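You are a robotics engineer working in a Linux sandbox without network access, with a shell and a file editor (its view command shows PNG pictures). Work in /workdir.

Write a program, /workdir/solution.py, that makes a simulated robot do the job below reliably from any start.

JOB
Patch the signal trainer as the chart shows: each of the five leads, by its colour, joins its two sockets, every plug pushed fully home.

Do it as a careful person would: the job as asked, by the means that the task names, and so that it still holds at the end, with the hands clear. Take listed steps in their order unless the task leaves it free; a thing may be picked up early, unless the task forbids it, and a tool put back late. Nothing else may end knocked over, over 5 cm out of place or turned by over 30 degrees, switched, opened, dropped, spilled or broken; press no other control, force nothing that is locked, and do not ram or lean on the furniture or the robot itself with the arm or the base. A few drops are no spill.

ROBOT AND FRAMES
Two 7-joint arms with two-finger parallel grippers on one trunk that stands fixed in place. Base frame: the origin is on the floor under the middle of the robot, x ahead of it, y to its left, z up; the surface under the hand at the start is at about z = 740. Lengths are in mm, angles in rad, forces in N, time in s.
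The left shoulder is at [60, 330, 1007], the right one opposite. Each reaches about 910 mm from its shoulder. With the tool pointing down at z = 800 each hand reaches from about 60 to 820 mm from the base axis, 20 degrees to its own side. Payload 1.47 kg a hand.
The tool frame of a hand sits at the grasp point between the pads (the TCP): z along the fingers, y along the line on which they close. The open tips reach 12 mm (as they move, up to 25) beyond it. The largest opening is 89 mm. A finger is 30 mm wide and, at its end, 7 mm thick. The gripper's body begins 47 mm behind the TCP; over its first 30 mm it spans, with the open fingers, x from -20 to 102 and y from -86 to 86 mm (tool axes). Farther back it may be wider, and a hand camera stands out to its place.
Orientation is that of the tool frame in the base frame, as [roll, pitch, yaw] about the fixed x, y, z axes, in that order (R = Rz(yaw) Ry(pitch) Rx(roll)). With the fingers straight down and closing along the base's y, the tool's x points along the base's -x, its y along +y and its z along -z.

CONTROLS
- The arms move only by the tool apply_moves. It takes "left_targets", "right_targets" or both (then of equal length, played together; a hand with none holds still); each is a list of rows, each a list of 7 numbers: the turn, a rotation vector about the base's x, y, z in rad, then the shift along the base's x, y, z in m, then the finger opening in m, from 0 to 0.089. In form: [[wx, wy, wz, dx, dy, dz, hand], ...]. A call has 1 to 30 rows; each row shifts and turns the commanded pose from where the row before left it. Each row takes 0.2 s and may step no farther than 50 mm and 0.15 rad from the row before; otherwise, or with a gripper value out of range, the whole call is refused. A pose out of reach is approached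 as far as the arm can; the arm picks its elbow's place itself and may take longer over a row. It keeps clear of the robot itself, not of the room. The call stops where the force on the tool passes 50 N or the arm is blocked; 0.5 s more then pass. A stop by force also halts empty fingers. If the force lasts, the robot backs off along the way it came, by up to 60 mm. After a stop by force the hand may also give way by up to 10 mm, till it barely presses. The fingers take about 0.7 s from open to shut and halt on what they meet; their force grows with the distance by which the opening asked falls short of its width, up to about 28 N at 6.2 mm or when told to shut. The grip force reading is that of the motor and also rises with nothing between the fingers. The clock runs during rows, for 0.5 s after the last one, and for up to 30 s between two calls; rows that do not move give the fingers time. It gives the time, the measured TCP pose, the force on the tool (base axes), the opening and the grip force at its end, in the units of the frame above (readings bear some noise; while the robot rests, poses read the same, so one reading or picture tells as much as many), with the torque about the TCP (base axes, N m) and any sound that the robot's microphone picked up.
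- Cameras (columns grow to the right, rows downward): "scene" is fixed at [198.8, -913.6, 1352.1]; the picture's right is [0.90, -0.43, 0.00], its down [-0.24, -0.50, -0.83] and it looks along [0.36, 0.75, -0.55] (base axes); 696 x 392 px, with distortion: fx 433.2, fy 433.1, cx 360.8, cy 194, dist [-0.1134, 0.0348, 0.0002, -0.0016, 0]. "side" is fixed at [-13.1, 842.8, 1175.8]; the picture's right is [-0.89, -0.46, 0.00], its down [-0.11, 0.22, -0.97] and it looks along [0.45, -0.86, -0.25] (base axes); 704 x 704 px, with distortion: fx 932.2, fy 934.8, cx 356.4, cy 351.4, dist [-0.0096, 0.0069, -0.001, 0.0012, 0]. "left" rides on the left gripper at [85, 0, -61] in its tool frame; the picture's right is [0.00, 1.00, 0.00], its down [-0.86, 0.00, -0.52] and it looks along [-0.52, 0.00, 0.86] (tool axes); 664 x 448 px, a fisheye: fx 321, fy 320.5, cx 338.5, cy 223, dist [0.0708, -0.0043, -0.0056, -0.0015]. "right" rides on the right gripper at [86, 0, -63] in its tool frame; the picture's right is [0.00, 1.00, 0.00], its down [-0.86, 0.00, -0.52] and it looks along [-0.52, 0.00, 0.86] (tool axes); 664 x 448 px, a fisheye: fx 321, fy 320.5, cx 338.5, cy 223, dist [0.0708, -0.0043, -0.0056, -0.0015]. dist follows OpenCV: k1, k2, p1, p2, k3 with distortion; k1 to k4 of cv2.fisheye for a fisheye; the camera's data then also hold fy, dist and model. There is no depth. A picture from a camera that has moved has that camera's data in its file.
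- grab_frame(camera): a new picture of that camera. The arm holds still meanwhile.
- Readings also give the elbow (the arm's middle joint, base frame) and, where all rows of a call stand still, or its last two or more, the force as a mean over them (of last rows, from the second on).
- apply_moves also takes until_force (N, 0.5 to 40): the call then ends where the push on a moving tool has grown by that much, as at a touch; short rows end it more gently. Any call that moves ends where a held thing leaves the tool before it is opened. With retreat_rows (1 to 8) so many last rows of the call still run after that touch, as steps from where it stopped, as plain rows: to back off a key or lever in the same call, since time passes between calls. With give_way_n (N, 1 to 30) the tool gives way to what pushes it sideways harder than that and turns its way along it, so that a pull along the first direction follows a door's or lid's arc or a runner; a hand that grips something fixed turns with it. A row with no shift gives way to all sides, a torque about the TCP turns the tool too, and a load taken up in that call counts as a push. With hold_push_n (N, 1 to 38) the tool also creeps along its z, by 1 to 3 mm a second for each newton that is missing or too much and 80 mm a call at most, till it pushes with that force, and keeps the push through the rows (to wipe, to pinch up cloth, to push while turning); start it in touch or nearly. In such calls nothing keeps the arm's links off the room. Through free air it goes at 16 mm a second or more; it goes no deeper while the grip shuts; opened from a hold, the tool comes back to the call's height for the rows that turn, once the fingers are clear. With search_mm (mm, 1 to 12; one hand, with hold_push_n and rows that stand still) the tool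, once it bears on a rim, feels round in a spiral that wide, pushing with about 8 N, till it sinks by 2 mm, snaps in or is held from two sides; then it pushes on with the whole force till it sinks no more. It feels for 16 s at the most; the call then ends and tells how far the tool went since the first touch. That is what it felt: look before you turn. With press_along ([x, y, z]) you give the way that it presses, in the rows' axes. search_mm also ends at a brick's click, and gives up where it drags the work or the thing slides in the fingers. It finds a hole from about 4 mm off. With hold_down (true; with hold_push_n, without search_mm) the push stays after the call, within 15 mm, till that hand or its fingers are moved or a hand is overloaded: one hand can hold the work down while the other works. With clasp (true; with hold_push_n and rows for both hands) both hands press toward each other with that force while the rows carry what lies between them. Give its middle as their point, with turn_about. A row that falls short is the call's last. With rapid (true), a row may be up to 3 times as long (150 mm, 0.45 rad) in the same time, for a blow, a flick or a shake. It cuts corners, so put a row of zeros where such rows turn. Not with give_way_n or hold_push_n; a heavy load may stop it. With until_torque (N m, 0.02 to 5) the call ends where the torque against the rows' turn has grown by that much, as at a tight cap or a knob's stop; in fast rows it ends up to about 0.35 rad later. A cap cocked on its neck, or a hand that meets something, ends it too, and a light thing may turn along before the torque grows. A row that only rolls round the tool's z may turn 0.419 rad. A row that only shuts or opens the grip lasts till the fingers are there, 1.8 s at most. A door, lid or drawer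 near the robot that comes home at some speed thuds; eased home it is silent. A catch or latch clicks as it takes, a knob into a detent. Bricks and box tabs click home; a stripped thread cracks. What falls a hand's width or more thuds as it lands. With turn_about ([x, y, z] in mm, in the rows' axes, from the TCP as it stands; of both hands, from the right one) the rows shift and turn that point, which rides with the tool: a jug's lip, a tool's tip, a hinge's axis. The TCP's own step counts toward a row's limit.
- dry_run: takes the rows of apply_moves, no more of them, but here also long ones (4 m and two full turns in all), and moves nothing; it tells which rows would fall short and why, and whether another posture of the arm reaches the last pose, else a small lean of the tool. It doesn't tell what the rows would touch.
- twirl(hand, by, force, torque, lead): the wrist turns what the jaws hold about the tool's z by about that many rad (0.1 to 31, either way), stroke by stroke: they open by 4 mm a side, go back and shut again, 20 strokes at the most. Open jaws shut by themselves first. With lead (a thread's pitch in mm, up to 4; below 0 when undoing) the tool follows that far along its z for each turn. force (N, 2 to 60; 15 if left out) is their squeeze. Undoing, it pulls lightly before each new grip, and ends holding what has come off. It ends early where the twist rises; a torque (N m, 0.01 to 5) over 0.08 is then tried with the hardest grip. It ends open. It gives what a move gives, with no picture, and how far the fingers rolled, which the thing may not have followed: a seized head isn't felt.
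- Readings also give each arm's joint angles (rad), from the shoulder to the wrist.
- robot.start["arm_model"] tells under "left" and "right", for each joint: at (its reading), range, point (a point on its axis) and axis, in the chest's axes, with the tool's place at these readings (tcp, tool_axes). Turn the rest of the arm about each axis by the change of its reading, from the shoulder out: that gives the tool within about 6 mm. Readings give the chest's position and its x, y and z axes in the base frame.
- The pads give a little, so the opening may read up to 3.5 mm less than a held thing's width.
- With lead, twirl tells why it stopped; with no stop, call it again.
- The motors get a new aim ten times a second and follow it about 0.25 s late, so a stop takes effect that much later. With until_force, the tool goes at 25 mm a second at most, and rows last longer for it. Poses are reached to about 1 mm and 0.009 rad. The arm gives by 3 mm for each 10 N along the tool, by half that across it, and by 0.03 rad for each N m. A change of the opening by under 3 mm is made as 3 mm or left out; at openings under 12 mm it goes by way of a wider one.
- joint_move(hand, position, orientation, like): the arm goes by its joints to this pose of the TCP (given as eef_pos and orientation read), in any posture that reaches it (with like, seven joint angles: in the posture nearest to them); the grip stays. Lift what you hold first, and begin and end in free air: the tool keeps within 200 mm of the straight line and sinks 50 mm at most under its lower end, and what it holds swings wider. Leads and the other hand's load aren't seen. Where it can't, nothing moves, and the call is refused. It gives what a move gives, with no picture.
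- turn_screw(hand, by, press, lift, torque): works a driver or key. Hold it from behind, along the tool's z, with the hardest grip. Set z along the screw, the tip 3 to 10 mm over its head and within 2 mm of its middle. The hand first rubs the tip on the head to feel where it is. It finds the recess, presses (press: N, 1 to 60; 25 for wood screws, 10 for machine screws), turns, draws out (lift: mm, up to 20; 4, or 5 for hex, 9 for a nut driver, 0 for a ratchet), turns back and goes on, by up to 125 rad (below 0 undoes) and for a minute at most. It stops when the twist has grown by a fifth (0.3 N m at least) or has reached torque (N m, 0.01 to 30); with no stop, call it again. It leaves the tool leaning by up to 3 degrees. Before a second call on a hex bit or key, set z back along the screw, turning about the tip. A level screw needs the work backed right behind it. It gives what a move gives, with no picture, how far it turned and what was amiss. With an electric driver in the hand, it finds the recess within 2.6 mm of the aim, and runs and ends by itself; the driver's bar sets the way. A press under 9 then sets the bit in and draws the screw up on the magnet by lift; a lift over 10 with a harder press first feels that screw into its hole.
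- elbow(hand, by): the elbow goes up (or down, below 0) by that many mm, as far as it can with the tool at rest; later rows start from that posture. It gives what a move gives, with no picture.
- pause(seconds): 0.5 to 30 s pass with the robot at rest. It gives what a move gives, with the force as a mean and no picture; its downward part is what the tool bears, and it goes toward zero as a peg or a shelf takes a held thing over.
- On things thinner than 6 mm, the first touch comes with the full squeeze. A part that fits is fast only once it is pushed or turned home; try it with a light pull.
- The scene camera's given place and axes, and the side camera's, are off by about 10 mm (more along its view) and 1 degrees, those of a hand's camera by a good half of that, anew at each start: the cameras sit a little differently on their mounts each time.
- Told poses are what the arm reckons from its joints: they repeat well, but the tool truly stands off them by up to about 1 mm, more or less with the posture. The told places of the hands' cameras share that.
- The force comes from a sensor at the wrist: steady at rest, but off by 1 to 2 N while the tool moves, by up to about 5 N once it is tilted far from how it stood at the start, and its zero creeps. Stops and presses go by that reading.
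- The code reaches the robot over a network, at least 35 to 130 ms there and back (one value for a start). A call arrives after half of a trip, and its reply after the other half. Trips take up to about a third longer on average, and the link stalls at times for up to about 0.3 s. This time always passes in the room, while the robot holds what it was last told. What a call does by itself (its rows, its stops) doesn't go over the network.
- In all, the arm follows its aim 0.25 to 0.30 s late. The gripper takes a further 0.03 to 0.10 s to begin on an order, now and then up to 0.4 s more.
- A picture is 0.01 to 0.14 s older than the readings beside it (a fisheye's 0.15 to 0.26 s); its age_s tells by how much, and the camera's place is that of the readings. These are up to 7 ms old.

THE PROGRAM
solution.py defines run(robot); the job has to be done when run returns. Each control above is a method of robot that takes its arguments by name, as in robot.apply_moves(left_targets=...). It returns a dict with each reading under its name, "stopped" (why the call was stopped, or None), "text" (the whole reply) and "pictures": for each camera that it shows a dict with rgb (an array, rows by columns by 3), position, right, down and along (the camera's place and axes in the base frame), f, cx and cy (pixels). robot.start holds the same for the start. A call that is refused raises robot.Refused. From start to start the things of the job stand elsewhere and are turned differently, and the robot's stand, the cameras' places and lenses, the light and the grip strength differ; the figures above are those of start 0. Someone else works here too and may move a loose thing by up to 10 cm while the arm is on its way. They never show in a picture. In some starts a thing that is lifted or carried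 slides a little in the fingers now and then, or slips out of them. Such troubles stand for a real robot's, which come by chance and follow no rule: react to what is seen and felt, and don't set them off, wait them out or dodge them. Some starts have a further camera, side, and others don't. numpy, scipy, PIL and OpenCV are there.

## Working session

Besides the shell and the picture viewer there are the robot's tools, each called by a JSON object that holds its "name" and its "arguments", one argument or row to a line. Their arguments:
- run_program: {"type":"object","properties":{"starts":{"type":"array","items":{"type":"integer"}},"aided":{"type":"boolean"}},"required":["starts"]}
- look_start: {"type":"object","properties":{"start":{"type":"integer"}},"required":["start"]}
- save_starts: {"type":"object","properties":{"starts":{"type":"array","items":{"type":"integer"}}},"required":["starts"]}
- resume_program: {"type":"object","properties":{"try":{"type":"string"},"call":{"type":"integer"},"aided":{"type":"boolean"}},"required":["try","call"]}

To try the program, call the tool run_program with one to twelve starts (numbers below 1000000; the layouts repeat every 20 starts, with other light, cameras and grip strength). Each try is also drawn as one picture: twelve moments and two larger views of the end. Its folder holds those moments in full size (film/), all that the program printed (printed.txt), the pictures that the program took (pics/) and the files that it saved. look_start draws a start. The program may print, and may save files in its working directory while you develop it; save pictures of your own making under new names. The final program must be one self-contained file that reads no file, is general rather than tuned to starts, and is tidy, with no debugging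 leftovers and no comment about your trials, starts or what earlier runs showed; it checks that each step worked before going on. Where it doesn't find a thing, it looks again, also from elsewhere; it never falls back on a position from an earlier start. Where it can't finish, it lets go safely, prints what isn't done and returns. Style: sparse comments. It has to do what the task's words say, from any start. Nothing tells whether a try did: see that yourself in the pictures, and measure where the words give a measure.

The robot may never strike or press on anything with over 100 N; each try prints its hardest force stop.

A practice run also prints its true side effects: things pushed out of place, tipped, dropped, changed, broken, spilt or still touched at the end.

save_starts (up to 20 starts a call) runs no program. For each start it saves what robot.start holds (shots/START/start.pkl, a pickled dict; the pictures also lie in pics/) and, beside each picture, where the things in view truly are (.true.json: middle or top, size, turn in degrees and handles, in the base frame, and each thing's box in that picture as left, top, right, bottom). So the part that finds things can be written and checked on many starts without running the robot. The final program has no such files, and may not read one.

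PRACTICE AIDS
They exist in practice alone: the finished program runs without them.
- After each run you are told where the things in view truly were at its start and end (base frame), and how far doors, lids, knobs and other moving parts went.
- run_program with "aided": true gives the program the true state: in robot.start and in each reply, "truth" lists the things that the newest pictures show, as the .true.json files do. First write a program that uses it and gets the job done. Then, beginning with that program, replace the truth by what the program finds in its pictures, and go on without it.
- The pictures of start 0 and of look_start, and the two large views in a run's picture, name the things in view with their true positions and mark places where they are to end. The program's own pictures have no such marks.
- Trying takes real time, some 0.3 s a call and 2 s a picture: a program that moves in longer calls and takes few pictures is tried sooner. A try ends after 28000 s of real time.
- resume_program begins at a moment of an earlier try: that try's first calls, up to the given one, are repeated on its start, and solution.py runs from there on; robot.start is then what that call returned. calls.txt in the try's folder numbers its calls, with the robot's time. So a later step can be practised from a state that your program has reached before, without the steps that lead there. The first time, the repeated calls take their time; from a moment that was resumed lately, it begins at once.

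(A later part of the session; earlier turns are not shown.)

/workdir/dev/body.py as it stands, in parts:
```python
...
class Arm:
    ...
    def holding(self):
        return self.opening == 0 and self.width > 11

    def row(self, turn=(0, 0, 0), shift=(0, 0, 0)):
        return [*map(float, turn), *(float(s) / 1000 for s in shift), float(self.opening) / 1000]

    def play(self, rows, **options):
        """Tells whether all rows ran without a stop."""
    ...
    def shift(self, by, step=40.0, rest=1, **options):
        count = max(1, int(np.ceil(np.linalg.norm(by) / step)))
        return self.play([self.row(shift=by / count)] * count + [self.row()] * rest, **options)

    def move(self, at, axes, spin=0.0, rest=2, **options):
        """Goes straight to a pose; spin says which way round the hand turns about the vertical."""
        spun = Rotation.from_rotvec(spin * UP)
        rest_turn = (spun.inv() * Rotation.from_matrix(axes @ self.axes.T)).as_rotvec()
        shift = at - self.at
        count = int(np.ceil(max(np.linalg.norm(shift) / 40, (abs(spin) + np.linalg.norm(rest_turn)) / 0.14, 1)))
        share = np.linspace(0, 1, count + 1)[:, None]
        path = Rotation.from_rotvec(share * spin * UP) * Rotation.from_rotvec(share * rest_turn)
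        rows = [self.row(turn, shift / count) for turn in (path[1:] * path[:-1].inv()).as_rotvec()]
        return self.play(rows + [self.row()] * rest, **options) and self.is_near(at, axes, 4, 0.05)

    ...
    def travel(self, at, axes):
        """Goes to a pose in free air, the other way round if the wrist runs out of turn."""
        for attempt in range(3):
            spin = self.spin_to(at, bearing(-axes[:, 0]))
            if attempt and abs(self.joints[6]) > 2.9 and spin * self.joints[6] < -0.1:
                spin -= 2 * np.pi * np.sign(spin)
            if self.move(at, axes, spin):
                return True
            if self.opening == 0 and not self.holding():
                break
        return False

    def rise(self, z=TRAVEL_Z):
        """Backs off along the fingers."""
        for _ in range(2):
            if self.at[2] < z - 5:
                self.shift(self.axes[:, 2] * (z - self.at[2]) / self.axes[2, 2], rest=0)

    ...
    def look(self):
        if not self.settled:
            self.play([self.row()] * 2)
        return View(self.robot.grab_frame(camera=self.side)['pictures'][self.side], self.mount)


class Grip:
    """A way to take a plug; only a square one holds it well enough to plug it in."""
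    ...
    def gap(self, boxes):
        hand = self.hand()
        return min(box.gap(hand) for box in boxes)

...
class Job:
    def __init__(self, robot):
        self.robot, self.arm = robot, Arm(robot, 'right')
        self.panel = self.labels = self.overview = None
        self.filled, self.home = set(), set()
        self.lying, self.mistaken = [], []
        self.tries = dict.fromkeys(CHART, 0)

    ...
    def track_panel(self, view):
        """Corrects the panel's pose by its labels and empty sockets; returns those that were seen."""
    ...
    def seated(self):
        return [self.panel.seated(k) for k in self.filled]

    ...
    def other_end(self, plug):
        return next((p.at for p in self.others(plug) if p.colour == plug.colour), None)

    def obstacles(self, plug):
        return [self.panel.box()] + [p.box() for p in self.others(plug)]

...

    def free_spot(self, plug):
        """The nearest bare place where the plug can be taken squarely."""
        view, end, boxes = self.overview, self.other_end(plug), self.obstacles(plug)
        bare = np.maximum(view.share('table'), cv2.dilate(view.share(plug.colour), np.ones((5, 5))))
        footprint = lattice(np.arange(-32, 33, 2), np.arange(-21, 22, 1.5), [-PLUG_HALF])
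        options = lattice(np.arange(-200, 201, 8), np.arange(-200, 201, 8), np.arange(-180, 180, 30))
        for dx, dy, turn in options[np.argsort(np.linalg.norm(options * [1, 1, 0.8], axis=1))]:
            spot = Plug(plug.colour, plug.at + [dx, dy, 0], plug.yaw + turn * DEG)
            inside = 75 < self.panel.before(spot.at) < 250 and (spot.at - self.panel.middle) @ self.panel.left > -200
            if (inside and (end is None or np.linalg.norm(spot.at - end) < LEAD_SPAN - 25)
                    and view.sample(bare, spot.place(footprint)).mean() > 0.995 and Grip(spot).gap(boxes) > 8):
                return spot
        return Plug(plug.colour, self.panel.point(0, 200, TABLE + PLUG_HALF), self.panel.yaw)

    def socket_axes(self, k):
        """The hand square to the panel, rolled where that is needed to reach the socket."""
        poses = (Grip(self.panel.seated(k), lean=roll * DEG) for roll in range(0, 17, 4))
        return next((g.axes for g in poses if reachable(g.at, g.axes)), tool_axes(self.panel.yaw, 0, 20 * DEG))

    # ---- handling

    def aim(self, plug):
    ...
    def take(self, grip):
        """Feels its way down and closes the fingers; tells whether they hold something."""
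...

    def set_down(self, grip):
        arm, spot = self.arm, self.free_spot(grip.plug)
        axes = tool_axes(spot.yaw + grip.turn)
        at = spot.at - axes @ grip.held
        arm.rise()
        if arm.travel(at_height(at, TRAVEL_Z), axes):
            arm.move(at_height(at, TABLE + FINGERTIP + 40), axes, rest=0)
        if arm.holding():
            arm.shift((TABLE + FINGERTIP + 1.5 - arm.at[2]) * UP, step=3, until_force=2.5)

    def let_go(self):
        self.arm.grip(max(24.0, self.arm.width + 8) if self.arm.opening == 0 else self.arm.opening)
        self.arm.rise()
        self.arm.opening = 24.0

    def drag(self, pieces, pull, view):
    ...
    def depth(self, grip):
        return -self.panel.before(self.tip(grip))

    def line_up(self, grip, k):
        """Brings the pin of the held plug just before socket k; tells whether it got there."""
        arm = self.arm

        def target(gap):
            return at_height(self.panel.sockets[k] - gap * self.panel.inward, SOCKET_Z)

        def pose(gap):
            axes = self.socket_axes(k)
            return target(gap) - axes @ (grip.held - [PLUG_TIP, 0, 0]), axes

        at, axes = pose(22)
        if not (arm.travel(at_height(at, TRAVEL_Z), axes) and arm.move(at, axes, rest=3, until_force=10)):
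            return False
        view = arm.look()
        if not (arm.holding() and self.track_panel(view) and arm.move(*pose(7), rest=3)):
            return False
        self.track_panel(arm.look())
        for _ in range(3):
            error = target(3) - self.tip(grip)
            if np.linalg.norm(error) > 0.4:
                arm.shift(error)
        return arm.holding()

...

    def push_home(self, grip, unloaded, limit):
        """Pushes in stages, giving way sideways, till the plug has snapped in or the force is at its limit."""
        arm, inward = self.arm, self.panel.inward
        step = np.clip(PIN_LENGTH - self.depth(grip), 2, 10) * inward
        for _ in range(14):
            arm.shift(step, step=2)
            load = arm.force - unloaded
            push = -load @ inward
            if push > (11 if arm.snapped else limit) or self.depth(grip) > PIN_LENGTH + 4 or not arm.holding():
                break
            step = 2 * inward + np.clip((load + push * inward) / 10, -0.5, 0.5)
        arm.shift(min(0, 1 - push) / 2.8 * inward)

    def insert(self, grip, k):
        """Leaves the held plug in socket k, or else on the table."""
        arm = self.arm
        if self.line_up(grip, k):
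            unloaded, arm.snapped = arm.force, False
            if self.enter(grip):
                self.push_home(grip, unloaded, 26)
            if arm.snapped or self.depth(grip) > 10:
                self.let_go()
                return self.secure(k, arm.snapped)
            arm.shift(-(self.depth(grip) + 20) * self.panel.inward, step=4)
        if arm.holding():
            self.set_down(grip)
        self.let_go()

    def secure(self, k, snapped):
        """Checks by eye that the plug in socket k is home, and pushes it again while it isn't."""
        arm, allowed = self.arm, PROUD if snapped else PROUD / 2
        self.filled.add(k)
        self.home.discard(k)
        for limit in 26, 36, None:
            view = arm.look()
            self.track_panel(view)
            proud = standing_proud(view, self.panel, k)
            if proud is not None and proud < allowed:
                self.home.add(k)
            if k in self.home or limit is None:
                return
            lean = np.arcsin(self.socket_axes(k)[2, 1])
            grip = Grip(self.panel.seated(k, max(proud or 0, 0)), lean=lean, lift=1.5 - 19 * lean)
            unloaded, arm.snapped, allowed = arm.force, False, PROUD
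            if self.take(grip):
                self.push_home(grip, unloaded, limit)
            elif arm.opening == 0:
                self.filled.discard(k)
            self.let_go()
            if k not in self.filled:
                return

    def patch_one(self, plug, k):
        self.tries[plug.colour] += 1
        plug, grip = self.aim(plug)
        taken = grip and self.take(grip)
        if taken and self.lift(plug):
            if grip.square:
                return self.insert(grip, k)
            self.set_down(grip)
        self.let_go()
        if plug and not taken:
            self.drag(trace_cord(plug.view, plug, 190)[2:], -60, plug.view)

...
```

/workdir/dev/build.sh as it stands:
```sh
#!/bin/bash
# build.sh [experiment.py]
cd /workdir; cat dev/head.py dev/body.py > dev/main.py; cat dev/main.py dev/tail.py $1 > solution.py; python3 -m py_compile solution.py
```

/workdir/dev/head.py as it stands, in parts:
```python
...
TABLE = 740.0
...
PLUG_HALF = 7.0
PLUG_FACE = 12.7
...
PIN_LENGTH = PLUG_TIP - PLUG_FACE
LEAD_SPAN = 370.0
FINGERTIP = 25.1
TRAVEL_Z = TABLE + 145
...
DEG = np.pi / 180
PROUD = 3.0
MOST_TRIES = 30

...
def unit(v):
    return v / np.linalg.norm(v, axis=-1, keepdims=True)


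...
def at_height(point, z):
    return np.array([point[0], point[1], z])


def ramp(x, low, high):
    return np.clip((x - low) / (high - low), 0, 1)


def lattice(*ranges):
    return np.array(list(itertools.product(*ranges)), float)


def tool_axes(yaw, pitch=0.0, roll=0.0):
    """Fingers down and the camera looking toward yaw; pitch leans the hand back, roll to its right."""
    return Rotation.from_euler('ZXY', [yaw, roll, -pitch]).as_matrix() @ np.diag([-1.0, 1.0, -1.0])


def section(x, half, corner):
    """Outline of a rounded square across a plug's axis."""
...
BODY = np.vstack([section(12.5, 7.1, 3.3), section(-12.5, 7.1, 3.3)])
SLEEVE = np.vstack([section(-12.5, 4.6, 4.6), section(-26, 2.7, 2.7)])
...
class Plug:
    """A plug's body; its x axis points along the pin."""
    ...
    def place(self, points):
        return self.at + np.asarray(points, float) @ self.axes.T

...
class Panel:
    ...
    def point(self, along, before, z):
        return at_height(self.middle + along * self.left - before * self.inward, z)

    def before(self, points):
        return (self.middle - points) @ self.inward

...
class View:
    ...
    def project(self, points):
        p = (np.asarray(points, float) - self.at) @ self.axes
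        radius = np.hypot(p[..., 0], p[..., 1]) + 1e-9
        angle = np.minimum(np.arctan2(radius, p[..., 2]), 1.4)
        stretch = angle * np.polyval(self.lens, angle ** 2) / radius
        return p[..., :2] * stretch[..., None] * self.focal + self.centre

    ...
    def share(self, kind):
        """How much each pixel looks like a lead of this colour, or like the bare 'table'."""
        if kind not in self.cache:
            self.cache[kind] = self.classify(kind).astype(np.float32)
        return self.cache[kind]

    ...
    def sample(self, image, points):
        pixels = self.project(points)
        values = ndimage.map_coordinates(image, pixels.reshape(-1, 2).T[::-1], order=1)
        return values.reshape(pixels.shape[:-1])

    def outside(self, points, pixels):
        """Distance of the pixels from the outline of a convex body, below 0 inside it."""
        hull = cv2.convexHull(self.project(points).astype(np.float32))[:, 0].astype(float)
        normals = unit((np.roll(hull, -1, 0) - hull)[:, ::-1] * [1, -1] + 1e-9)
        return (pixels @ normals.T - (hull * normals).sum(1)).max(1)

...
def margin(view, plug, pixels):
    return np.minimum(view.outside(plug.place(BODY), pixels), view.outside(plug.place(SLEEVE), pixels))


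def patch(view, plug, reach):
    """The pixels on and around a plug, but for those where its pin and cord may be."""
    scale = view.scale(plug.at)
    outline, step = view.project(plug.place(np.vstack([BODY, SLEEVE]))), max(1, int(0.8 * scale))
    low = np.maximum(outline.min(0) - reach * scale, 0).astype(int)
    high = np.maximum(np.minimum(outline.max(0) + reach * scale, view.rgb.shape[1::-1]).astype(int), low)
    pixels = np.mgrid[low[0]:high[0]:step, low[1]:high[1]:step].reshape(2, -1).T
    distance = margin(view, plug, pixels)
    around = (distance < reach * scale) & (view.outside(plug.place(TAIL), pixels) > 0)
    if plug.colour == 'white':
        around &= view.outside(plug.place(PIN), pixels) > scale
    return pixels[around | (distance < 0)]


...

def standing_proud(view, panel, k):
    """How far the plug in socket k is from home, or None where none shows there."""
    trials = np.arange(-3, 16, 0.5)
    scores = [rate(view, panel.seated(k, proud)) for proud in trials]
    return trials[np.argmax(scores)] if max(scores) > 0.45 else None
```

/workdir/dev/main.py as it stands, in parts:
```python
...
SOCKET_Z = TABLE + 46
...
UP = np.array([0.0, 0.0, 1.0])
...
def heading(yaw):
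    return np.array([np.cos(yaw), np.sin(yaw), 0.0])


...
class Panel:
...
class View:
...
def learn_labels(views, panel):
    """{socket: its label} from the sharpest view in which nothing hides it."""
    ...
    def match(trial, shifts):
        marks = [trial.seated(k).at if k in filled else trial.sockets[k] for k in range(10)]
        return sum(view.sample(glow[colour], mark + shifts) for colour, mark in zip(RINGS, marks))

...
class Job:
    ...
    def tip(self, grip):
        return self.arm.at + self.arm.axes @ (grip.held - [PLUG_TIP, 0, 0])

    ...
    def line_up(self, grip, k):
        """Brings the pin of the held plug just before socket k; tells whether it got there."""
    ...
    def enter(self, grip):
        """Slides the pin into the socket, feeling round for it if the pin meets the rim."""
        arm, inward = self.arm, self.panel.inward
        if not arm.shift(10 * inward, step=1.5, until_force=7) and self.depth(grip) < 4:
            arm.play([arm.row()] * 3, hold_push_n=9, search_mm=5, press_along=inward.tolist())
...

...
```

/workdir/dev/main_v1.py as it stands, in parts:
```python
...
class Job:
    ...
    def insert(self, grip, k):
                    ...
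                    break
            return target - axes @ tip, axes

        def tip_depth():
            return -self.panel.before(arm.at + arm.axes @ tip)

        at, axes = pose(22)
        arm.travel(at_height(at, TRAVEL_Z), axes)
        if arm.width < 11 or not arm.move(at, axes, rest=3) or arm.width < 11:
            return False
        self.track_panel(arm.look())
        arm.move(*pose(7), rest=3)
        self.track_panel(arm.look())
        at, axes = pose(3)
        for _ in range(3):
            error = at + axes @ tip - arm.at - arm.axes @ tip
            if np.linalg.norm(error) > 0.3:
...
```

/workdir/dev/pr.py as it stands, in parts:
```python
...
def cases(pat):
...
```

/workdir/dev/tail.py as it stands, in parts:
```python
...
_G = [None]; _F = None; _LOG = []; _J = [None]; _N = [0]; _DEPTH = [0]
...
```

```bash
cd /workdir/dev && python3 - <<'E'
b=open('body.py').read(); h=open('head.py').read()
def rep(s,a,c):
    assert s.count(a)==1,(s.count(a),a); return s.replace(a,c)
h=rep(h,"PROUD = 3.0\n","PROUD = 3.25\n")
h=rep(h,'''def patch(view, plug, reach):
    """The pixels on and around a plug, but for those where its pin and cord may be."""
    scale = view.scale(plug.at)
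    outline, step = view.project(plug.place(np.vstack([BODY, SLEEVE]))), max(1, int(0.8 * scale))
    low = np.maximum(outline.min(0) - reach * scale, 0).astype(int)
    high = np.maximum(np.minimum(outline.max(0) + reach * scale, view.rgb.shape[1::-1]).astype(int), low)
    pixels = np.mgrid[low[0]:high[0]:step, low[1]:high[1]:step].reshape(2, -1).T
''','''def patch(view, plug, reach):
    """The pixels on and around a plug, but for those where its pin and cord may be."""
    scale = view.scale(plug.at)
    pixels = view.window(plug.place(np.vstack([BODY, SLEEVE])), reach * scale, max(1, int(0.8 * scale)))
''')
h=rep(h,'''    def outside(self, points, pixels):''','''    def window(self, points, border=0.0, step=1):
        outline = self.project(points)
        low = np.maximum(outline.min(0) - border, 0).astype(int)
        high = np.maximum(np.minimum(outline.max(0) + border, self.rgb.shape[1::-1]).astype(int), low)
        return np.mgrid[low[0]:high[0]:step, low[1]:high[1]:step].reshape(2, -1).T

    def outside(self, points, pixels):''')
h=h[:h.index('def standing_proud')]+'''def standing_proud(view, panel, k):
    """How far the plug in socket k is from home, or None where none shows there."""
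    # The ring has the plug's own colour, so only the plug's rear tells where it stands.
    home = panel.seated(k)
    rear, ring = home.place(np.vstack([section(2, 10, 4), section(-38, 10, 4)])), home.place(section(PLUG_FACE, 10, 10))
    pixels = view.window(rear)
    pixels = pixels[(view.outside(rear, pixels) < 0) & (view.outside(ring, pixels) > 0)]
    seen = view.share(home.colour)[pixels[:, 1], pixels[:, 0]]
    if seen.sum() < 30:
        return None
    trials = np.arange(-4, 16, 0.5)
    scores = [np.corrcoef(ramp(margin(view, panel.seated(k, proud), pixels), 1, -1), seen)[0, 1] for proud in trials]
    return trials[np.argmax(scores)] if max(scores) > 0.6 else None


'''
b=rep(b,'''    def move(self, at, axes, spin=0.0, rest=2, **options):''','''    def carry(self, rows, **options):
        """With something in the fingers, stops and gives way where a cord draws tight."""
        if self.opening > 0:
            return self.play(rows, **options)
        if self.play(rows, until_force=6):
            return True
        if np.linalg.norm(self.force) > 3:
            self.shift(15 * unit(self.force))
        return False

    def move(self, at, axes, spin=0.0, rest=2, **options):''')
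b=rep(b,"return self.play(rows + [self.row()] * rest, **options) and self.is_near","return self.carry(rows + [self.row()] * rest, **options) and self.is_near")
b=rep(b,'''            if self.opening == 0 and not self.holding():
                break
''','''            if self.opening == 0 and not self.holding():
                break
''')
b=rep(b,"self.shift(self.axes[:, 2] * (z - self.at[2]) / self.axes[2, 2], rest=0)","self.move(self.at + self.axes[:, 2] * (z - self.at[2]) / self.axes[2, 2], self.axes, rest=0)")
b=rep(b,"arm.move(at, axes, rest=3, until_force=10)","arm.move(at, axes, rest=3)")
b=rep(b,'''        self.lying, self.mistaken = [], []
''','''        self.lying, self.mistaken, self.barred = [], [], []
''')
b=rep(b,b[b.index('    def free_spot'):b.index('    def socket_axes')],'''    def free_spot(self, plug):
        """A bare place close by where the plug can be taken squarely, if possible not beyond a plugged-in cord."""
        view, end, boxes = self.overview, self.other_end(plug), self.obstacles(plug)
        bare = np.maximum(view.share('table'), cv2.dilate(view.share(plug.colour), np.ones((5, 5))))
        footprint = lattice(np.arange(-32, 33, 2), np.arange(-21, 22, 1.5), [-PLUG_HALF])
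        shifts = lattice(np.arange(-200, 201, 8), np.arange(-200, 201, 8), [0])
        ways, costs = plug.at + shifts[:, None] * np.linspace(0.15, 1, 100)[:, None], np.linalg.norm(shifts, axis=1)
        for colour in {p.colour for p in self.seated()} - {plug.colour}:
            costs += 100 * (view.sample(view.share(colour), ways).max(1) > 0.5)
        turns = np.arange(-180, 180, 30)
        for option in np.argsort(np.hypot(costs[:, None], 0.8 * turns), None):
            i, j = divmod(option, len(turns))
            spot = Plug(plug.colour, plug.at + shifts[i], plug.yaw + turns[j] * DEG)
            inside = 75 < self.panel.before(spot.at) < 250 and (spot.at - self.panel.middle) @ self.panel.left > -200
            if (inside and (end is None or np.linalg.norm(spot.at - end) < LEAD_SPAN - 40)
                    and all(np.linalg.norm(spot.at - at) > 50 for at in self.barred)
                    and view.sample(bare, spot.place(footprint)).mean() > 0.995 and Grip(spot).gap(boxes) > 8):
                return spot
        return Plug(plug.colour, self.panel.point(0, 200, TABLE + PLUG_HALF), self.panel.yaw)

''')
b=rep(b,b[b.index('    def set_down'):b.index('    def let_go')],'''    def set_down(self, grip):
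        """Lays the held plug on a free spot, or back where it lay if it can't get there."""
        arm, spot = self.arm, self.free_spot(grip.plug)
        axes = tool_axes(spot.yaw + grip.turn)
        at = at_height(spot.at - axes @ grip.held, TABLE + FINGERTIP + 1.5)
        arm.rise()
        if not arm.travel(at_height(at, TRAVEL_Z), axes) and arm.holding():
            self.barred.append(spot.at)
            at, axes = grip.at, grip.axes
            arm.travel(grip.above, axes)
        if arm.holding():
            arm.move(at - 25 * axes[:, 2], axes, rest=0)
            arm.shift(at - arm.at, step=3, until_force=2.5)

''')
b=rep(b,b[b.index('    def push_home'):b.index('    def insert')],'''    def push_home(self, grip, unloaded):
        """Pushes in stages, giving way sideways, till the plug has snapped in or the force is at its limit."""
        arm, inward = self.arm, self.panel.inward
        step, relief = np.clip(PIN_LENGTH - self.depth(grip), 2, 10) * inward, np.zeros(3)
        for _ in range(18):
            arm.shift(step, step=2.5)
            load = arm.force - unloaded
            push = -load @ inward
            if push > (11 if arm.snapped else 36) or self.depth(grip) > PIN_LENGTH + 6 or not arm.holding():
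                break
            aside = np.clip((load + push * inward) / 5, -1, 1)
            step, relief = 2 * inward + aside, relief + aside
        arm.shift(min(0, 1 - push) / 2.8 * inward - relief / 2)

''')
b=rep(b,"self.push_home(grip, unloaded, 26)","self.push_home(grip, unloaded)")
b=rep(b,"if arm.snapped or self.depth(grip) > 10:","if arm.snapped or self.depth(grip) > 8:")
b=rep(b,b[b.index('    def secure'):b.index('    def patch_one')],'''    def secure(self, k, snapped):
        """Checks by eye that the plug in socket k is home, and pushes it again while it isn't."""
        arm = self.arm
        self.filled.add(k)
        self.home.discard(k)
        for pushes_left in 2, 1, 0:
            view = arm.look()
            self.track_panel(view)
            proud = standing_proud(view, self.panel, k)
            if proud is not None and proud < (PROUD if snapped else PROUD - 1):
                self.home.add(k)
            if k in self.home or not pushes_left:
                return
            lean = np.arcsin(self.socket_axes(k)[2, 1])
            grip = Grip(self.panel.seated(k, max(proud or 0, 0)), lean=lean, lift=1.5 - 19 * lean)
            unloaded, arm.snapped = arm.force, False
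            if self.take(grip):
                self.push_home(grip, unloaded)
            elif arm.opening == 0:
                self.filled.discard(k)
            snapped |= arm.snapped
            self.let_go()
            if k not in self.filled:
                return

''')
open('body.py','w').write(b); open('head.py','w').write(h)
E
./build.sh; cat > pr2.py <<'E'
from pr import *
n=0;R=[]
for pat in ('013','015'):
  for run,i,e,ks,panel in cases(pat):
    v=view(e)
    for k in ks:
        p=standing_proud(v,panel,k); R.append(p if p is not None else 99)
        if p is None or p>2: print(run,i,e['tag'],k,p)
    for k in range(max(ks[0]-2,0),min(ks[0]+3,12)):
        if k not in e['filled']:
            n+=1; p=standing_proud(v,panel,k)
            if p is not None: print('EMPTY',run,i,k,p)
print(n,len(R),collections.Counter(R))
E
python3 pr2.py
```

```text
013_start100 52 secure 10 4.0
013_start100 114 inspect 1 3.0
013_start100 114 inspect 2 3.0
013_start101 56 secure 10 3.5
013_start102 63 inspect 11 2.5
013_start103 58 secure 11 4.5
013_start107 37 secure 9 3.5
013_start107 62 inspect 9 3.5
013_start112 61 inspect 1 6.5
013_start112 61 inspect 2 5.0
013_start113 91 inspect 9 2.5
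013_start113 99 inspect 8 2.5
013_start113 99 inspect 9 3.0
013_start116 64 secure 10 2.5
015_start203 61 inspect 11 2.5
015_start219 18 secure 1 3.5
015_start219 61 inspect 1 4.5
369 344 Counter({0.5: 73, 1.0: 60, 0.0: 59, -0.5: 39, 1.5: 34, -4.0: 29, 2.0: 23, 2.5: 5, 3.5: 4, 3.0: 3, -2.5: 3, -1.5: 2, 4.5: 2, -2.0: 2, -1.0: 2, 4.0: 1, -3.0: 1, 6.5: 1, 5.0: 1})
```

```bash
cd /workdir/dev && cat > pr3.py <<'E'
from lg import *
import glob,os,collections
R=collections.defaultdict(list)
for pat in sys.argv[1:]:
  for d in sorted(glob.glob(f'/workdir/runs/{pat}_*')):
    run=os.path.basename(d); L=load(run); prev=set(); g=iter([(1,2),(4,5,6),(7,8,9),(10,11)]*9)
    first=next(i for i,e in enumerate(L) if e['tag']=='survey')
    j=Job.__new__(Job); j.panel=Panel(*L[first]['panel']); vs=[]
    for e in L[:first]:
        if e['tag']=='calibrate': e['mount']=L[first]['mount']; vs.append(view(e))
    j.labels=learn_labels(vs,j.panel)
    for i,e in enumerate(L):
        if e['tag'] not in('secure','inspect','survey','line_up'): continue
        j.filled=e['filled']; ks=[]
        if e['tag']=='secure': ks=sorted(e['filled']-prev)
        if e['tag']=='inspect': ks=[k for k in next(g) if k in e['filled']]
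        prev=e['filled']; v=view(e); seen=j.track_panel(v)
        for k in ks:
            p=standing_proud(v,j.panel,k); R[e['tag'],k>=10].append(p if p is not None else 99)
            if p is None or abs(p)>2: print(run,i,e['tag'],k,p,list(seen))
for k,r in R.items(): print(k,sorted(collections.Counter(map(float,r)).items()))
E
python3 pr3.py 013
```

```text
013_start107 37 secure 9 3.5 [3, 4, 5, 6, 7, 9, 11, 10]
013_start107 62 inspect 9 4.0 [2, 3, 4, 5, 6, 10, 11]
('secure', False) [(-1.0, 2), (-0.5, 18), (0.0, 12), (0.5, 14), (1.0, 9), (1.5, 5), (3.5, 1)]
('secure', True) [(-0.5, 1), (0.0, 2), (0.5, 3), (1.0, 5), (1.5, 3), (2.0, 1)]
('inspect', False) [(-0.5, 4), (0.0, 30), (0.5, 26), (1.0, 25), (1.5, 20), (2.0, 13), (4.0, 1)]
('inspect', True) [(0.0, 4), (0.5, 15), (1.0, 8), (1.5, 1), (2.0, 1)]
```

```bash
cd /workdir/dev && python3 sum.py 013_start107 | grep green; python3 push.py 013 2>&1 | awk '/start107/,/carry/'; python3 - <<'E'
from lg import *
L=load('013_start107'); e=L[-1]
for e in L[-3:-1]:
  print([(t['name'][:3],t['centre']) for t in e['truth'] if 'plug' in t['name']])
E
python3 lg.py 2 3 220,110,450,290 013_start107:37,62
```

```text
p28 c151 s1  green[ 404.8 -142.8 ]@91/0.96 6 take F14 snap -1.0
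p33 c181 s1  green[ 409.5 -537.7 ]@-77/0.96 9 take F27 NOSNAP -0.5 take z805.6 F28 NOSNAP 0.50
p65 c366 s0 END {1, 2, 4, 5, 6, 7, 8, 9, 10, 11} {'red': 3, 'blue': 2, 'yellow': 2, 'green': 2, 'white
== /workdir/runs/013_start107
1 J -0.6  1.  -2.5 13.4(8,-1,3) 15.8(8,-1,3)* 16.3(8,-0,1) 17.4(12,-1,3) 17.4(3,0,-2)
7 J -0.1  0.   2.9 11.8(12,0,5) 12.3(14,0,5) 12.8(16,1,4) 16.0(15,0,3)* 15.8(3,-1,-2)
2 J -1.7  1.8  2.5 14.4(8,-0,3) 15.7(8,-0,2)* 16.7(10,0,2) 16.7(15,1,4) 16.6(3,-0,-1)
8 J  0.2 -0.4  2.7 12.3(13,2,8) 12.8(15,2,8) 13.3(17,1,6) 16.4(12,0,3)* 16.3(5,-0,-1)
6 J  0.2 -0.3  2.9 12.6(10,1,5) 13.4(12,1,6) 16.5(8,1,2)* 17.1(10,0,1) 17.2(14,1,4) 17.1(5,1,-1)
9 J  0.7 -1.1  2.2 10.3(9,2,3) 11.1(13,3,5) 11.4(14,2,4) 12.4(17,3,6) 12.5(20,3,5) 12.9(23,3,4) 12.8(27,3,4) 12.7(6,-3,-4)
9 J  0.7 -1.1  2.2 15.7(5,2,2) 15.8(9,4,4) 15.8(13,5,5) 15.9(17,4,4) 16.0(20,4,4) 16.1(22,4,5) 16.3(25,4,4) 16.3(28,4,4) 16.1(6,-3,-5)
5 J  2.  -1.8 -2.5 11.7(13,-2,5) 12.5(16,-1,6) 15.1(12,-0,1)* 15.0(3,0,-2)
4 J -1.9  1.8  2.4 12.0(10,-0,3) 12.8(13,0,4) 15.2(13,0,4) 16.9(13,1,2)* 16.8(3,-2,-2)
10 J -0.4  0.1  2.8 12.7(9,2,4) 13.2(13,3,6) 13.7(15,3,5) 14.2(17,2,5) 14.6(18,1,4) 18.8(14,1,2)* 18.7(6,-1,-2)
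11 J  0.1 -0.6  2.4 10.6(8,2,4) 11.2(11,3,5) 11.7(14,4,4) 12.5(17,4,6) 12.9(19,3,5) 15.0(17,1,3) 17.6(15,0,1) 17.6(19,1,2) 19.8(19,1,2) 22.3(17,-1,-0)* 22.2(5,-4,-6)
carry []
[('red', [545.0, -190.0, 786.0]), ('red', [568.0, -398.0, 786.0]), ('blu', [549.0, -224.0, 786.0]), ('blu', [572.0, -433.0, 786.0]), ('yel', [556.0, -294.0, 786.0]), ('yel', [559.0, -329.0, 786.0]), ('gre', [564.0, -364.0, 786.0]), ('gre', [572.0, -468.0, 786.0]), ('whi', [580.0, -503.0, 786.0]), ('whi', [583.0, -537.0, 786.0])]
[('red', [545.0, -190.0, 786.0]), ('red', [568.0, -398.0, 786.0]), ('blu', [549.0, -224.0, 786.0]), ('blu', [572.0, -433.0, 786.0]), ('yel', [556.0, -294.0, 786.0]), ('yel', [559.0, -329.0, 786.0]), ('gre', [564.0, -364.0, 786.0]), ('gre', [572.0, -468.0, 786.0]), ('whi', [580.0, -503.0, 786.0]), ('whi', [583.0, -537.0, 786.0])]
```

View /workdir/view/a.png

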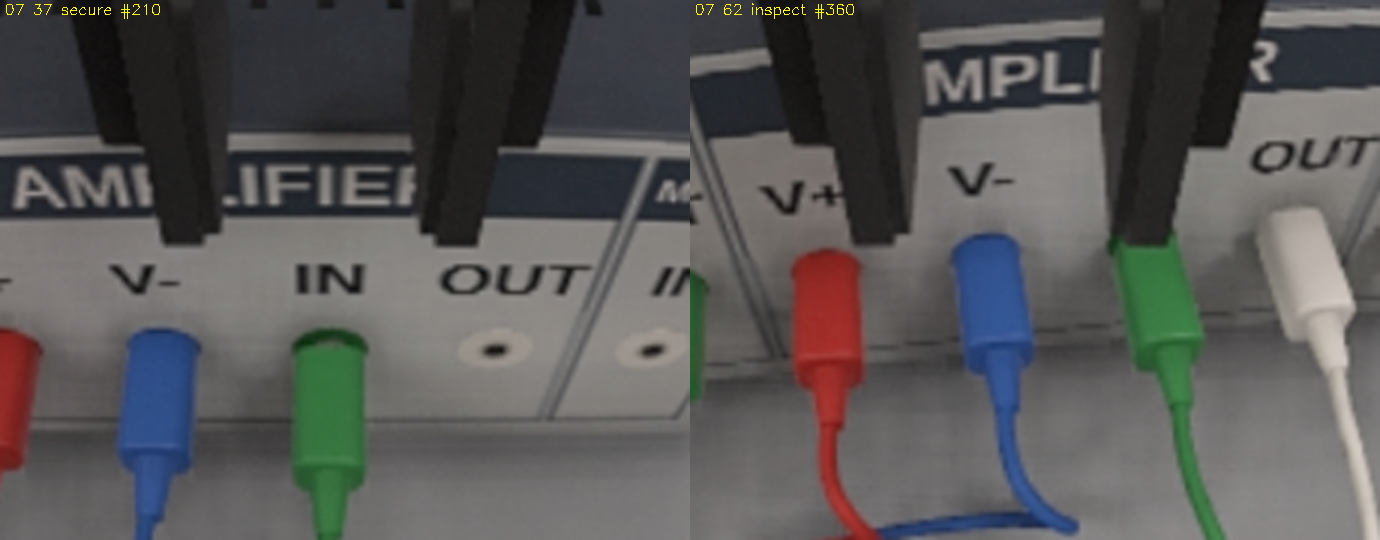

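```bash
cd /workdir/dev && awk '/#181 /,/#212 /' ../runs/013_start107/log.txt | grep -E "track_panel|enter|push_home|#19[0-9]|#20[0-3]" | cut -c1-200; cat > e3.py <<'E'

def _experiment(j):
    arm = j.arm; arm.opening = 0
    j.panel = Panel([580.3, -203.5, 786.2], 6.96 * DEG)
    grip = Grip(j.panel.seated(1)); grip.held = np.array([-7.6, 0, 19.7]); _G[0] = grip
    inward = j.panel.inward; A = np.stack([inward, j.panel.left, UP], 1)
    note = arm.note
    def note2(r): note(r); arm.torque = np.array(r['right_ft_torque'])
    arm.note = note2; arm.torque = np.array(j.robot.start['right_ft_torque'])
    def show(tag):
        plug = arm.axes @ grip.held
        m = arm.torque - np.cross(plug + 18 * inward, arm.force) / 1000
        tilt = Rotation.from_matrix(arm.axes @ tool_axes(j.panel.yaw).T).as_rotvec() @ A / DEG
        print(tag, f'{j.depth(grip):.1f}', (arm.force @ A), (m @ A * 1000).round(), tilt, arm.snapped)
        return m
    show('0'); arm.play([arm.row()] * 3); show('rest')
    for _ in range(9):
        arm.shift(2 * inward, step=3, rest=2); show('push')
        if arm.snapped or -arm.force @ inward > 17: break
    for turn in ([0, 1, 0], [0, -1, 0], [0, -1, 0], [0, -1, 0], [0, 1, 0], [0, 1, 0], [0, 0, 1], [0, 0, -1], [0, 0, -1], [0, 0, 1]):
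        arm.play([arm.row(turn=A @ turn * DEG)] + [arm.row()] * 2, turn_about=(arm.axes @ grip.held + 18 * inward).tolist()); show(str(turn))
        if arm.snapped: break
E
./build.sh dev/e3.py
```

```text
   < track_panel = [5, 9, 10, 11] [ 567.4 -343.8  786.3] 5.48  
   #190 t333 r n2 [ 408.2 -530.2  830.4] F [ 0.1 -0.2 -0.2] w 14.4 J [ 1.1 -1.6 -1.6]  
   #191 t334 r n2 [ 405.6 -506.5  884.8] F [ 0.2 -0.3 -0.1] w 14.4 J [ 1.  -1.3 -1.6]  
       #192 t341 r n30 [ 505.3 -476.6  884.9] F [0.1 0.  0.2] w 14.4 J [ 1.  -1.4  1.6]  
       #193 t343 r n7 [ 521.1 -471.2  884.7] F [ 0.1  0.1 -0. ] w 14.4 J [ 1.  -1.4  2.2]  
       #194 t348 r n5 [ 521.2 -471.9  805.7] F [0.4 0.1 0.1] w 14.4 J [ 0.8 -1.2  2.1] {'until_force': 10} 
       #195 PIC 35 line_up
       < track_panel = [3, 4, 5, 9, 11] [ 568.5 -344.1  786.3] 5.42  
       #196 t349 r n4 [ 536.2 -469.5  804.9] F [0.2 0.1 0. ] w 14.4 J [ 0.8 -1.2  2.2]  
       #197 PIC 36 line_up
       < track_panel = [3, 4, 5, 9, 10, 11] [ 568.4 -344.1  786.3] 5.43  
       #198 t350 r n2 [ 540.7 -469.9  805.8] F [0.1 0.1 0. ] w 14.4 J [ 0.8 -1.2  2.2]  
     > enter  Grip(sq=True,turn=0,lean=0,w=24,z=766.6,held=[-7.5 -0.  19.5])
       #199 t353 r n8 [ 548.  -469.8  805.8] F [-0.5  0.  -0.1] w 14.4 J [ 0.8 -1.2  2.2] {'until_force': 7} stopped in row 8 (right hand): the force on the tool changed by as much as was asked; the c
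     < enter = True  
     > push_home  Grip(sq=True,turn=0,lean=0,w=24,z=766.6,held=[-7.5 -0.  19.5]) [0.1 0.1 0. ] 26
       #200 t355 r n6 [ 554.  -469.1  806. ] F [-8.9  1.   3.3] w 14.4 J [ 0.7 -1.1  2.2]  
       #201 t356 r n3 [ 554.8 -469.2  806. ] F [-13.1   1.7   5.2] w 14.4 J [ 0.7 -1.1  2.2]  
       #202 t357 r n3 [ 555.1 -469.1  806.1] F [-14.4   0.6   4. ] w 14.4 J [ 0.7 -1.1  2.2]  
       #203 t358 r n3 [ 556.  -468.8  806.2] F [-17.4   1.1   5.6] w 14.4 J [ 0.7 -1.1  2.2]  
     < push_home = False  
       < track_panel = [3, 4, 5, 10, 11] [ 568.6 -344.4  786.3] 5.21  
```

{"name": "resume_program", "arguments": {
  "try": "015_start219",
  "call": 81
}}

```text
start 219: the program ran to its end; ended at 157 s after 16 calls; force stops 0; side effects: red patch a is still touched; picture: runs/017_start219/film.png
truly, at the start (base frame, mm): red patch lead middle [511.0, -122.0, 743.0]; red patch plug middle [516.0, 66.0, 747.0], turned -5.0 degrees; red patch plug middle [505.0, -310.0, 747.0], turned 178.0 degrees; blue patch lead middle [520.0, -265.0, 743.0]; blue patch plug middle [525.0, -77.0, 747.0], turned -173.0 degrees; blue patch plug middle [516.0, -453.0, 747.0], turned -10.0 degrees; yellow patch lead middle [373.0, -230.0, 743.0]; yellow patch plug middle [373.0, -42.0, 747.0], turned -19.0 degrees; yellow patch plug middle [373.0, -418.0, 747.0], turned -165.0 degrees; green patch lead middle [428.0, -221.0, 743.0]; green patch plug middle [430.0, -33.0, 747.0], turned 179.0 degrees; green patch plug middle [427.0, -409.0, 747.0], turned 5.0 degrees; white patch lead middle [320.0, -213.0, 743.0]; white patch plug middle [306.0, -26.0, 747.0], turned 9.0 degrees; white patch plug middle [334.0, -401.0, 747.0], turned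 178.0 degrees; iron yoke middle [459.0, 100.0, 753.0], turned -90.0 degrees
truly, at the end (base frame, mm): red patch lead middle [476.0, -163.0, 765.0]; red patch plug middle [546.0, -48.0, 786.0], turned -151.0 degrees; red patch plug middle [576.0, -256.0, 786.0], turned 150.0 degrees; blue patch lead middle [520.0, -265.0, 743.0]; blue patch plug middle [525.0, -77.0, 747.0], turned 168.0 degrees; blue patch plug middle [516.0, -453.0, 747.0], turned -9.0 degrees; yellow patch lead middle [373.0, -230.0, 743.0]; yellow patch plug middle [373.0, -42.0, 747.0], turned -19.0 degrees; yellow patch plug middle [373.0, -418.0, 747.0], turned -165.0 degrees; green patch lead middle [428.0, -221.0, 743.0]; green patch plug middle [430.0, -33.0, 747.0], turned 176.0 degrees; green patch plug middle [427.0, -409.0, 747.0], turned 7.0 degrees; white patch lead middle [320.0, -213.0, 743.0]; white patch plug middle [306.0, -26.0, 747.0], turned 9.0 degrees; white patch plug middle [334.0, -401.0, 747.0], turned 178.0 degrees; iron yoke middle [459.0, 100.0, 753.0], turned -90.0 degrees
0 8.7 [-6.7 -0.7  1. ] [   1. -137.   30.] [-0.6  1.6  0.2] False
rest 8.8 [-0.9  0.2 -0.6] [  -3. -102.   -5.] [-0.6  1.5  0.2] False
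push 8.8 [-5.3 -1.6  1.5] [  23. -138.   20.] [-0.7  1.7  0.2] False
push 8.8 [-9.3 -3.   3.4] [   4. -156.   -2.] [-0.9  1.8  0.2] False
push 8.8 [-13.1  -3.3   4.7] [  -6. -165.  -25.] [-0.9  2.   0.4] False
push 9.2 [-16.8  -4.6   6.2] [   2. -190.  -21.] [-1.   2.2  0.4] False
push 9.8 [-19.5  -5.6   6.9] [  -7. -214.  -36.] [-1.   2.3  0.4] False
[0, 1, 0] 9.9 [-20.   -5.4   7.2] [ -37. -198.  -42.] [-1.   3.   0.5] False
[0, -1, 0] 10.5 [-18.5  -5.2   6. ] [ -19. -157.  -38.] [-0.8  2.3  0.5] False
[0, -1, 0] 10.6 [-16.9  -4.    5.3] [ -62. -135.  -25.] [-1.   1.6  0.1] False
[0, -1, 0] 10.7 [-17.6  -4.4   5.4] [ 12. -90. -13.] [-1.1  0.4  0.4] False
[0, 1, 0] 10.7 [-17.6  -4.6   5.4] [ -17. -130.  -28.] [-1.   1.2  0.5] False
[0, 1, 0] 11.0 [-17.5  -5.    5.8] [  -2. -144.  -33.] [-0.8  2.4  0.5] False
[0, 0, 1] 11.0 [-18.1  -5.8   6.4] [  39. -103.  -31.] [-1.1  2.2  1.1] False
[0, 0, -1] 11.1 [-17.8  -5.    6.2] [-14. -76. -20.] [-1.2  2.2  0.4] False
[0, 0, -1] 11.1 [-17.7  -4.9   6.5] [ -12. -128.   89.] [-1.   2.4 -0.3] False
[0, 0, 1] 11.2 [-17.9  -4.7   6.3] [ -49. -154.  -28.] [-1.   2.4  0.4] False
0 [0, 0, 0, 0, 0]
```

```bash
cd /workdir/dev && python3 - <<'E'
from lg import *
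import glob,os
for d in sorted(glob.glob('/workdir/runs/015_*')):
    L=load(os.path.basename(d)); out=[]
    for a,e in zip(L,L[1:]):
        if a['tag']==e['tag']=='line_up':
            y=e['panel'][1]; A=np.stack([heading(y),heading(y+np.pi/2),UP],1)
            out.append(str((Rotation.from_matrix(e['axes']@tool_axes(y).T).as_rotvec()@A/DEG)[1:]))
    print(d[-3:],' '.join(out))
E
cat > mk4.py <<'E'
import sys,re
# mk4.py run socket : writes e4.py and prints the call to resume from
run,k=sys.argv[1],sys.argv[2]
for l in open(f'/workdir/runs/{run}/log.txt'):
    l=l.strip()
    m=re.search(r'track_panel = .*\] \[(.*?)\] (-?[\d.]+)',l)
    if m: mid=list(map(float,m[1].split())); yaw=float(m[2])
    m=re.match(r'> line_up.*held=\[(.*?)\]\) (\d+)',l)
    if m: held=list(map(float,m[1].split())); kk=m[2]
    m=re.match(r'#(\d+)',l)
    if m: call=m[1]
    if l.startswith('> enter') and kk==k: break
open('/workdir/dev/e4.py','w').write(f'\n_CASE = {mid}, {yaw}, {held}, {k}\n'+open('/workdir/dev/'+sys.argv[3]).read()); print('call',call)
E
cat > x4.py <<'E'
def _experiment(j):
    arm = j.arm; arm.opening = 0
    j.panel = Panel(_CASE[0], _CASE[1] * DEG)
    grip = Grip(j.panel.seated(_CASE[3])); grip.held = np.array(_CASE[2]); _G[0] = grip
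    inward = j.panel.inward; A = np.stack([inward, j.panel.left, UP], 1)
    note = arm.note
    def note2(r): note(r); arm.torque = np.array(r['right_ft_torque']); arm.keys = list(r)
    arm.note = note2
    T = []
    for _ in range(5):
        arm.play([arm.row()] * 2); T.append(arm.torque)
    print([k for k in arm.keys if 'mean' in k], (np.array(T) * 1000).round().tolist()); T0, F0 = np.mean(T, 0), arm.force
    def show(tag):
        about = arm.axes @ grip.held + 22 * inward
        f = arm.force - F0; m = (arm.torque - T0) * 1000 - np.cross(about, f)
        tilt = Rotation.from_matrix(arm.axes @ tool_axes(j.panel.yaw).T).as_rotvec() @ A / DEG
        print(tag, f'{j.depth(grip):.1f}', f @ A, (m @ A).round(), tilt, arm.snapped)
        return about, f @ A, m @ A
    show('0'); j.enter(grip); about, f, m = show('in')
    for _ in range(18):
        turn = A @ np.clip(m * [0, 1 / 80, 1 / 200], -1, 1) * DEG
        step = A @ (np.clip(f * [0, .3, .3], -1.5, 1.5) + [2, 0, 0])
        arm.play([arm.row(turn, step), arm.row(), arm.row()], turn_about=about.tolist())
        about, f, m = show('push')
        if -f[0] > (11 if arm.snapped else 32): break
E
python3 mk4.py 015_start219 1 x4.py; ./build.sh dev/e4.py
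```

```text
200 [0.1 0. ] [0.2 0.2] [0.  0.1] [-0.  -0.2] [-0.  -0.1] [-0.4  0. ] [ 0.1 -0. ] [-0.1 -0.1] [-0.1  0.1] [-0.1 -0.1]
203 [-0.1 -0.1] [-0.1 -0.2] [0.2 0.4] [0.  0.1] [-0.   0.1] [-0.1  0.3] [-0.2  0.1] [ 0.2 -0.1] [-0.2  0.1] [-0. -0.]
207 [0.1 0.2] [-0.2 -0.2] [-0.1 -0.1] [-0. -0.] [ 0.5 -0.3] [-0. -0.] [-0.1  0.2] [-0.2 -0.1] [ 0.1 -0.2] [-0.1 -0.2]
213 [0.1 0. ] [ 0.1 -0.2] [-0.1 -0.3] [0.1 0.2] [-0.3  0.2] [0.1 0.1] [-0.2 -0.2] [-0.   0.2] [-0.3 -0.4] [-0.1  0.1]
216 [0.3 0.3] [0.3 0.4] [ 0.2 -0.2] [-0.1  0.2] [-0.   0.3] [-0.3 -0. ] [-0.2  0.2] [0.2 0. ] [-0.2 -0.1] [-0.1  0. ]
219 [ 0.  -0.4] [0.2 0.1] [0.2 0.1] [0.1 0.3] [-0.1  0.2] [-0.1 -0.2] [-0.  0.] [0.1 0.1] [-0.2 -0.2] [ 0.2 -0.1]
call 79
```

{"name": "resume_program", "arguments": {
  "try": "015_start219",
  "call": 79
}}

```text
start 219: the program ran to its end; ended at 152 s after 15 calls; force stops 0; side effects: red patch a is still touched; picture: runs/018_start219/film.png
truly, at the start (base frame, mm): red patch lead middle [511.0, -122.0, 743.0]; red patch plug middle [516.0, 66.0, 747.0], turned -5.0 degrees; red patch plug middle [505.0, -310.0, 747.0], turned 178.0 degrees; blue patch lead middle [520.0, -265.0, 743.0]; blue patch plug middle [525.0, -77.0, 747.0], turned -173.0 degrees; blue patch plug middle [516.0, -453.0, 747.0], turned -10.0 degrees; yellow patch lead middle [373.0, -230.0, 743.0]; yellow patch plug middle [373.0, -42.0, 747.0], turned -19.0 degrees; yellow patch plug middle [373.0, -418.0, 747.0], turned -165.0 degrees; green patch lead middle [428.0, -221.0, 743.0]; green patch plug middle [430.0, -33.0, 747.0], turned 179.0 degrees; green patch plug middle [427.0, -409.0, 747.0], turned 5.0 degrees; white patch lead middle [320.0, -213.0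, 743.0]; white patch plug middle [306.0, -26.0, 747.0], turned 9.0 degrees; white patch plug middle [334.0, -401.0, 747.0], turned 178.0 degrees; iron yoke middle [459.0, 100.0, 753.0], turned -90.0 degrees
truly, at the end (base frame, mm): red patch lead middle [477.0, -162.0, 765.0]; red patch plug middle [549.0, -48.0, 786.0], turned -116.0 degrees; red patch plug middle [576.0, -256.0, 786.0], turned 149.0 degrees; blue patch lead middle [520.0, -265.0, 743.0]; blue patch plug middle [525.0, -77.0, 747.0], turned 168.0 degrees; blue patch plug middle [516.0, -453.0, 747.0], turned -9.0 degrees; yellow patch lead middle [373.0, -230.0, 743.0]; yellow patch plug middle [373.0, -42.0, 747.0], turned -19.0 degrees; yellow patch plug middle [373.0, -418.0, 747.0], turned -165.0 degrees; green patch lead middle [428.0, -221.0, 743.0]; green patch plug middle [430.0, -33.0, 747.0], turned 176.0 degrees; green patch plug middle [427.0, -409.0, 747.0], turned 7.0 degrees; white patch lead middle [320.0, -213.0, 743.0]; white patch plug middle [306.0, -26.0, 747.0], turned 9.0 degrees; white patch plug middle [334.0, -401.0, 747.0], turned 178.0 degrees; signal trainer middle [634.0, -196.0, 795.0], turned -83.0 degrees
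['left_mean force', 'right_mean force'] [[10.0, -40.0, 10.0], [30.0, -20.0, 10.0], [10.0, -60.0, 20.0], [10.0, -40.0, 20.0], [20.0, -40.0, 10.0]]
0 -2.9 [0. 0. 0.] [ 4. -0. -4.] [0.1 0.2 0.2] False
in 8.7 [-6.1 -0.7  1.6] [-28. -50.  29.] [-0.7  1.6  0.1] False
push 8.8 [-5.1 -0.9  1.5] [-46. -40.  -6.] [-0.8  1.2  0.1] False
push 8.8 [-8.  -0.5  1.1] [-39.  12. -16.] [-1.   1.   0.5] False
push 9.2 [-11.7  -2.    2.7] [ -6.  15. -22.] [-1.1  1.1  0.4] False
push 9.5 [-13.1  -1.    1.4] [ -1. -16.  -1.] [-0.7  1.5  0.2] False
push 9.6 [-17.1  -2.5   2.7] [-22. -61.  -7.] [-0.8  1.7  0.2] False
push 10.5 [-18.3  -1.5   1.6] [-18.   1.  -5.] [-1.   1.2  0.5] False
push 11.0 [-22.   -2.6   3. ] [-26. -47. -10.] [-1.1  1.3  0.5] False
push 14.7 [-17.8   0.3  -0.8] [-11. -33.  12.] [-1.   0.7  0.6] True
0 [0, 0, 0, 0, 0]
```

```bash
cd /workdir/dev && cat > x5.py <<'E'
def _experiment(j):
    arm = j.arm; arm.opening = 0
    j.panel = Panel(_CASE[0], _CASE[1] * DEG)
    grip = Grip(j.panel.seated(_CASE[3])); grip.held = np.array(_CASE[2]); _G[0] = grip
    inward = j.panel.inward; A = np.stack([inward, j.panel.left, UP], 1)
    note = arm.note
    def note2(r): note(r); arm.torque = np.array(r['right_ft_torque'])
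    arm.note = note2
    def sense():
        about = arm.axes @ grip.held + 22 * inward
        f = arm.force - F0; m = (arm.torque - T0) * 1000 - np.cross(about, f)
        return about, f @ A, m @ A
    def drive(s):
        about, f, m = sense()
        turn = A @ np.clip(m * [0, 1 / 100, 1 / 200], -1, 1) * DEG
        step = A @ (np.clip(f * [0, .3, .3], -1.5, 1.5) + [s, 0, 0])
        arm.play([arm.row(turn, step), arm.row(), arm.row()], turn_about=about.tolist())
        return sense()[1]
    for k in (1, 2, 3, 4, 1, 0, 5):
        axes = j.socket_axes(k)
        for _ in range(3):
            arm.play([arm.row(Rotation.from_matrix(axes @ arm.axes.T).as_rotvec())]) 
            arm.shift(at_height(j.panel.sockets[k] - 6 * inward, SOCKET_Z) - j.tip(grip), rest=2)
        T = []
        for _ in range(3):
            arm.play([arm.row()] * 2); T.append(arm.torque)
        T0, F0 = np.mean(T, 0), arm.force; arm.snapped = False
        arm.shift(3 * inward)
        if not j.enter(grip): print(k, 'no entry'); arm.shift(-12 * inward); continue
        out = []
        for _ in range(24):
            f = drive(1.3); out.append(f'{j.depth(grip):.0f}:{-f[0]:.0f}' + '*' * arm.snapped)
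            if arm.snapped or -f[0] > 32: break
        out.append('|')
        for _ in range(30):
            f = drive(-2.5); out.append(f'{j.depth(grip):.0f}:{-f[0]:.0f}')
            if j.depth(grip) < -3: break
        print(k, *out)
E
python3 mk4.py 015_start219 1 x5.py; ./build.sh dev/e4.py
```

```text
call 79
```

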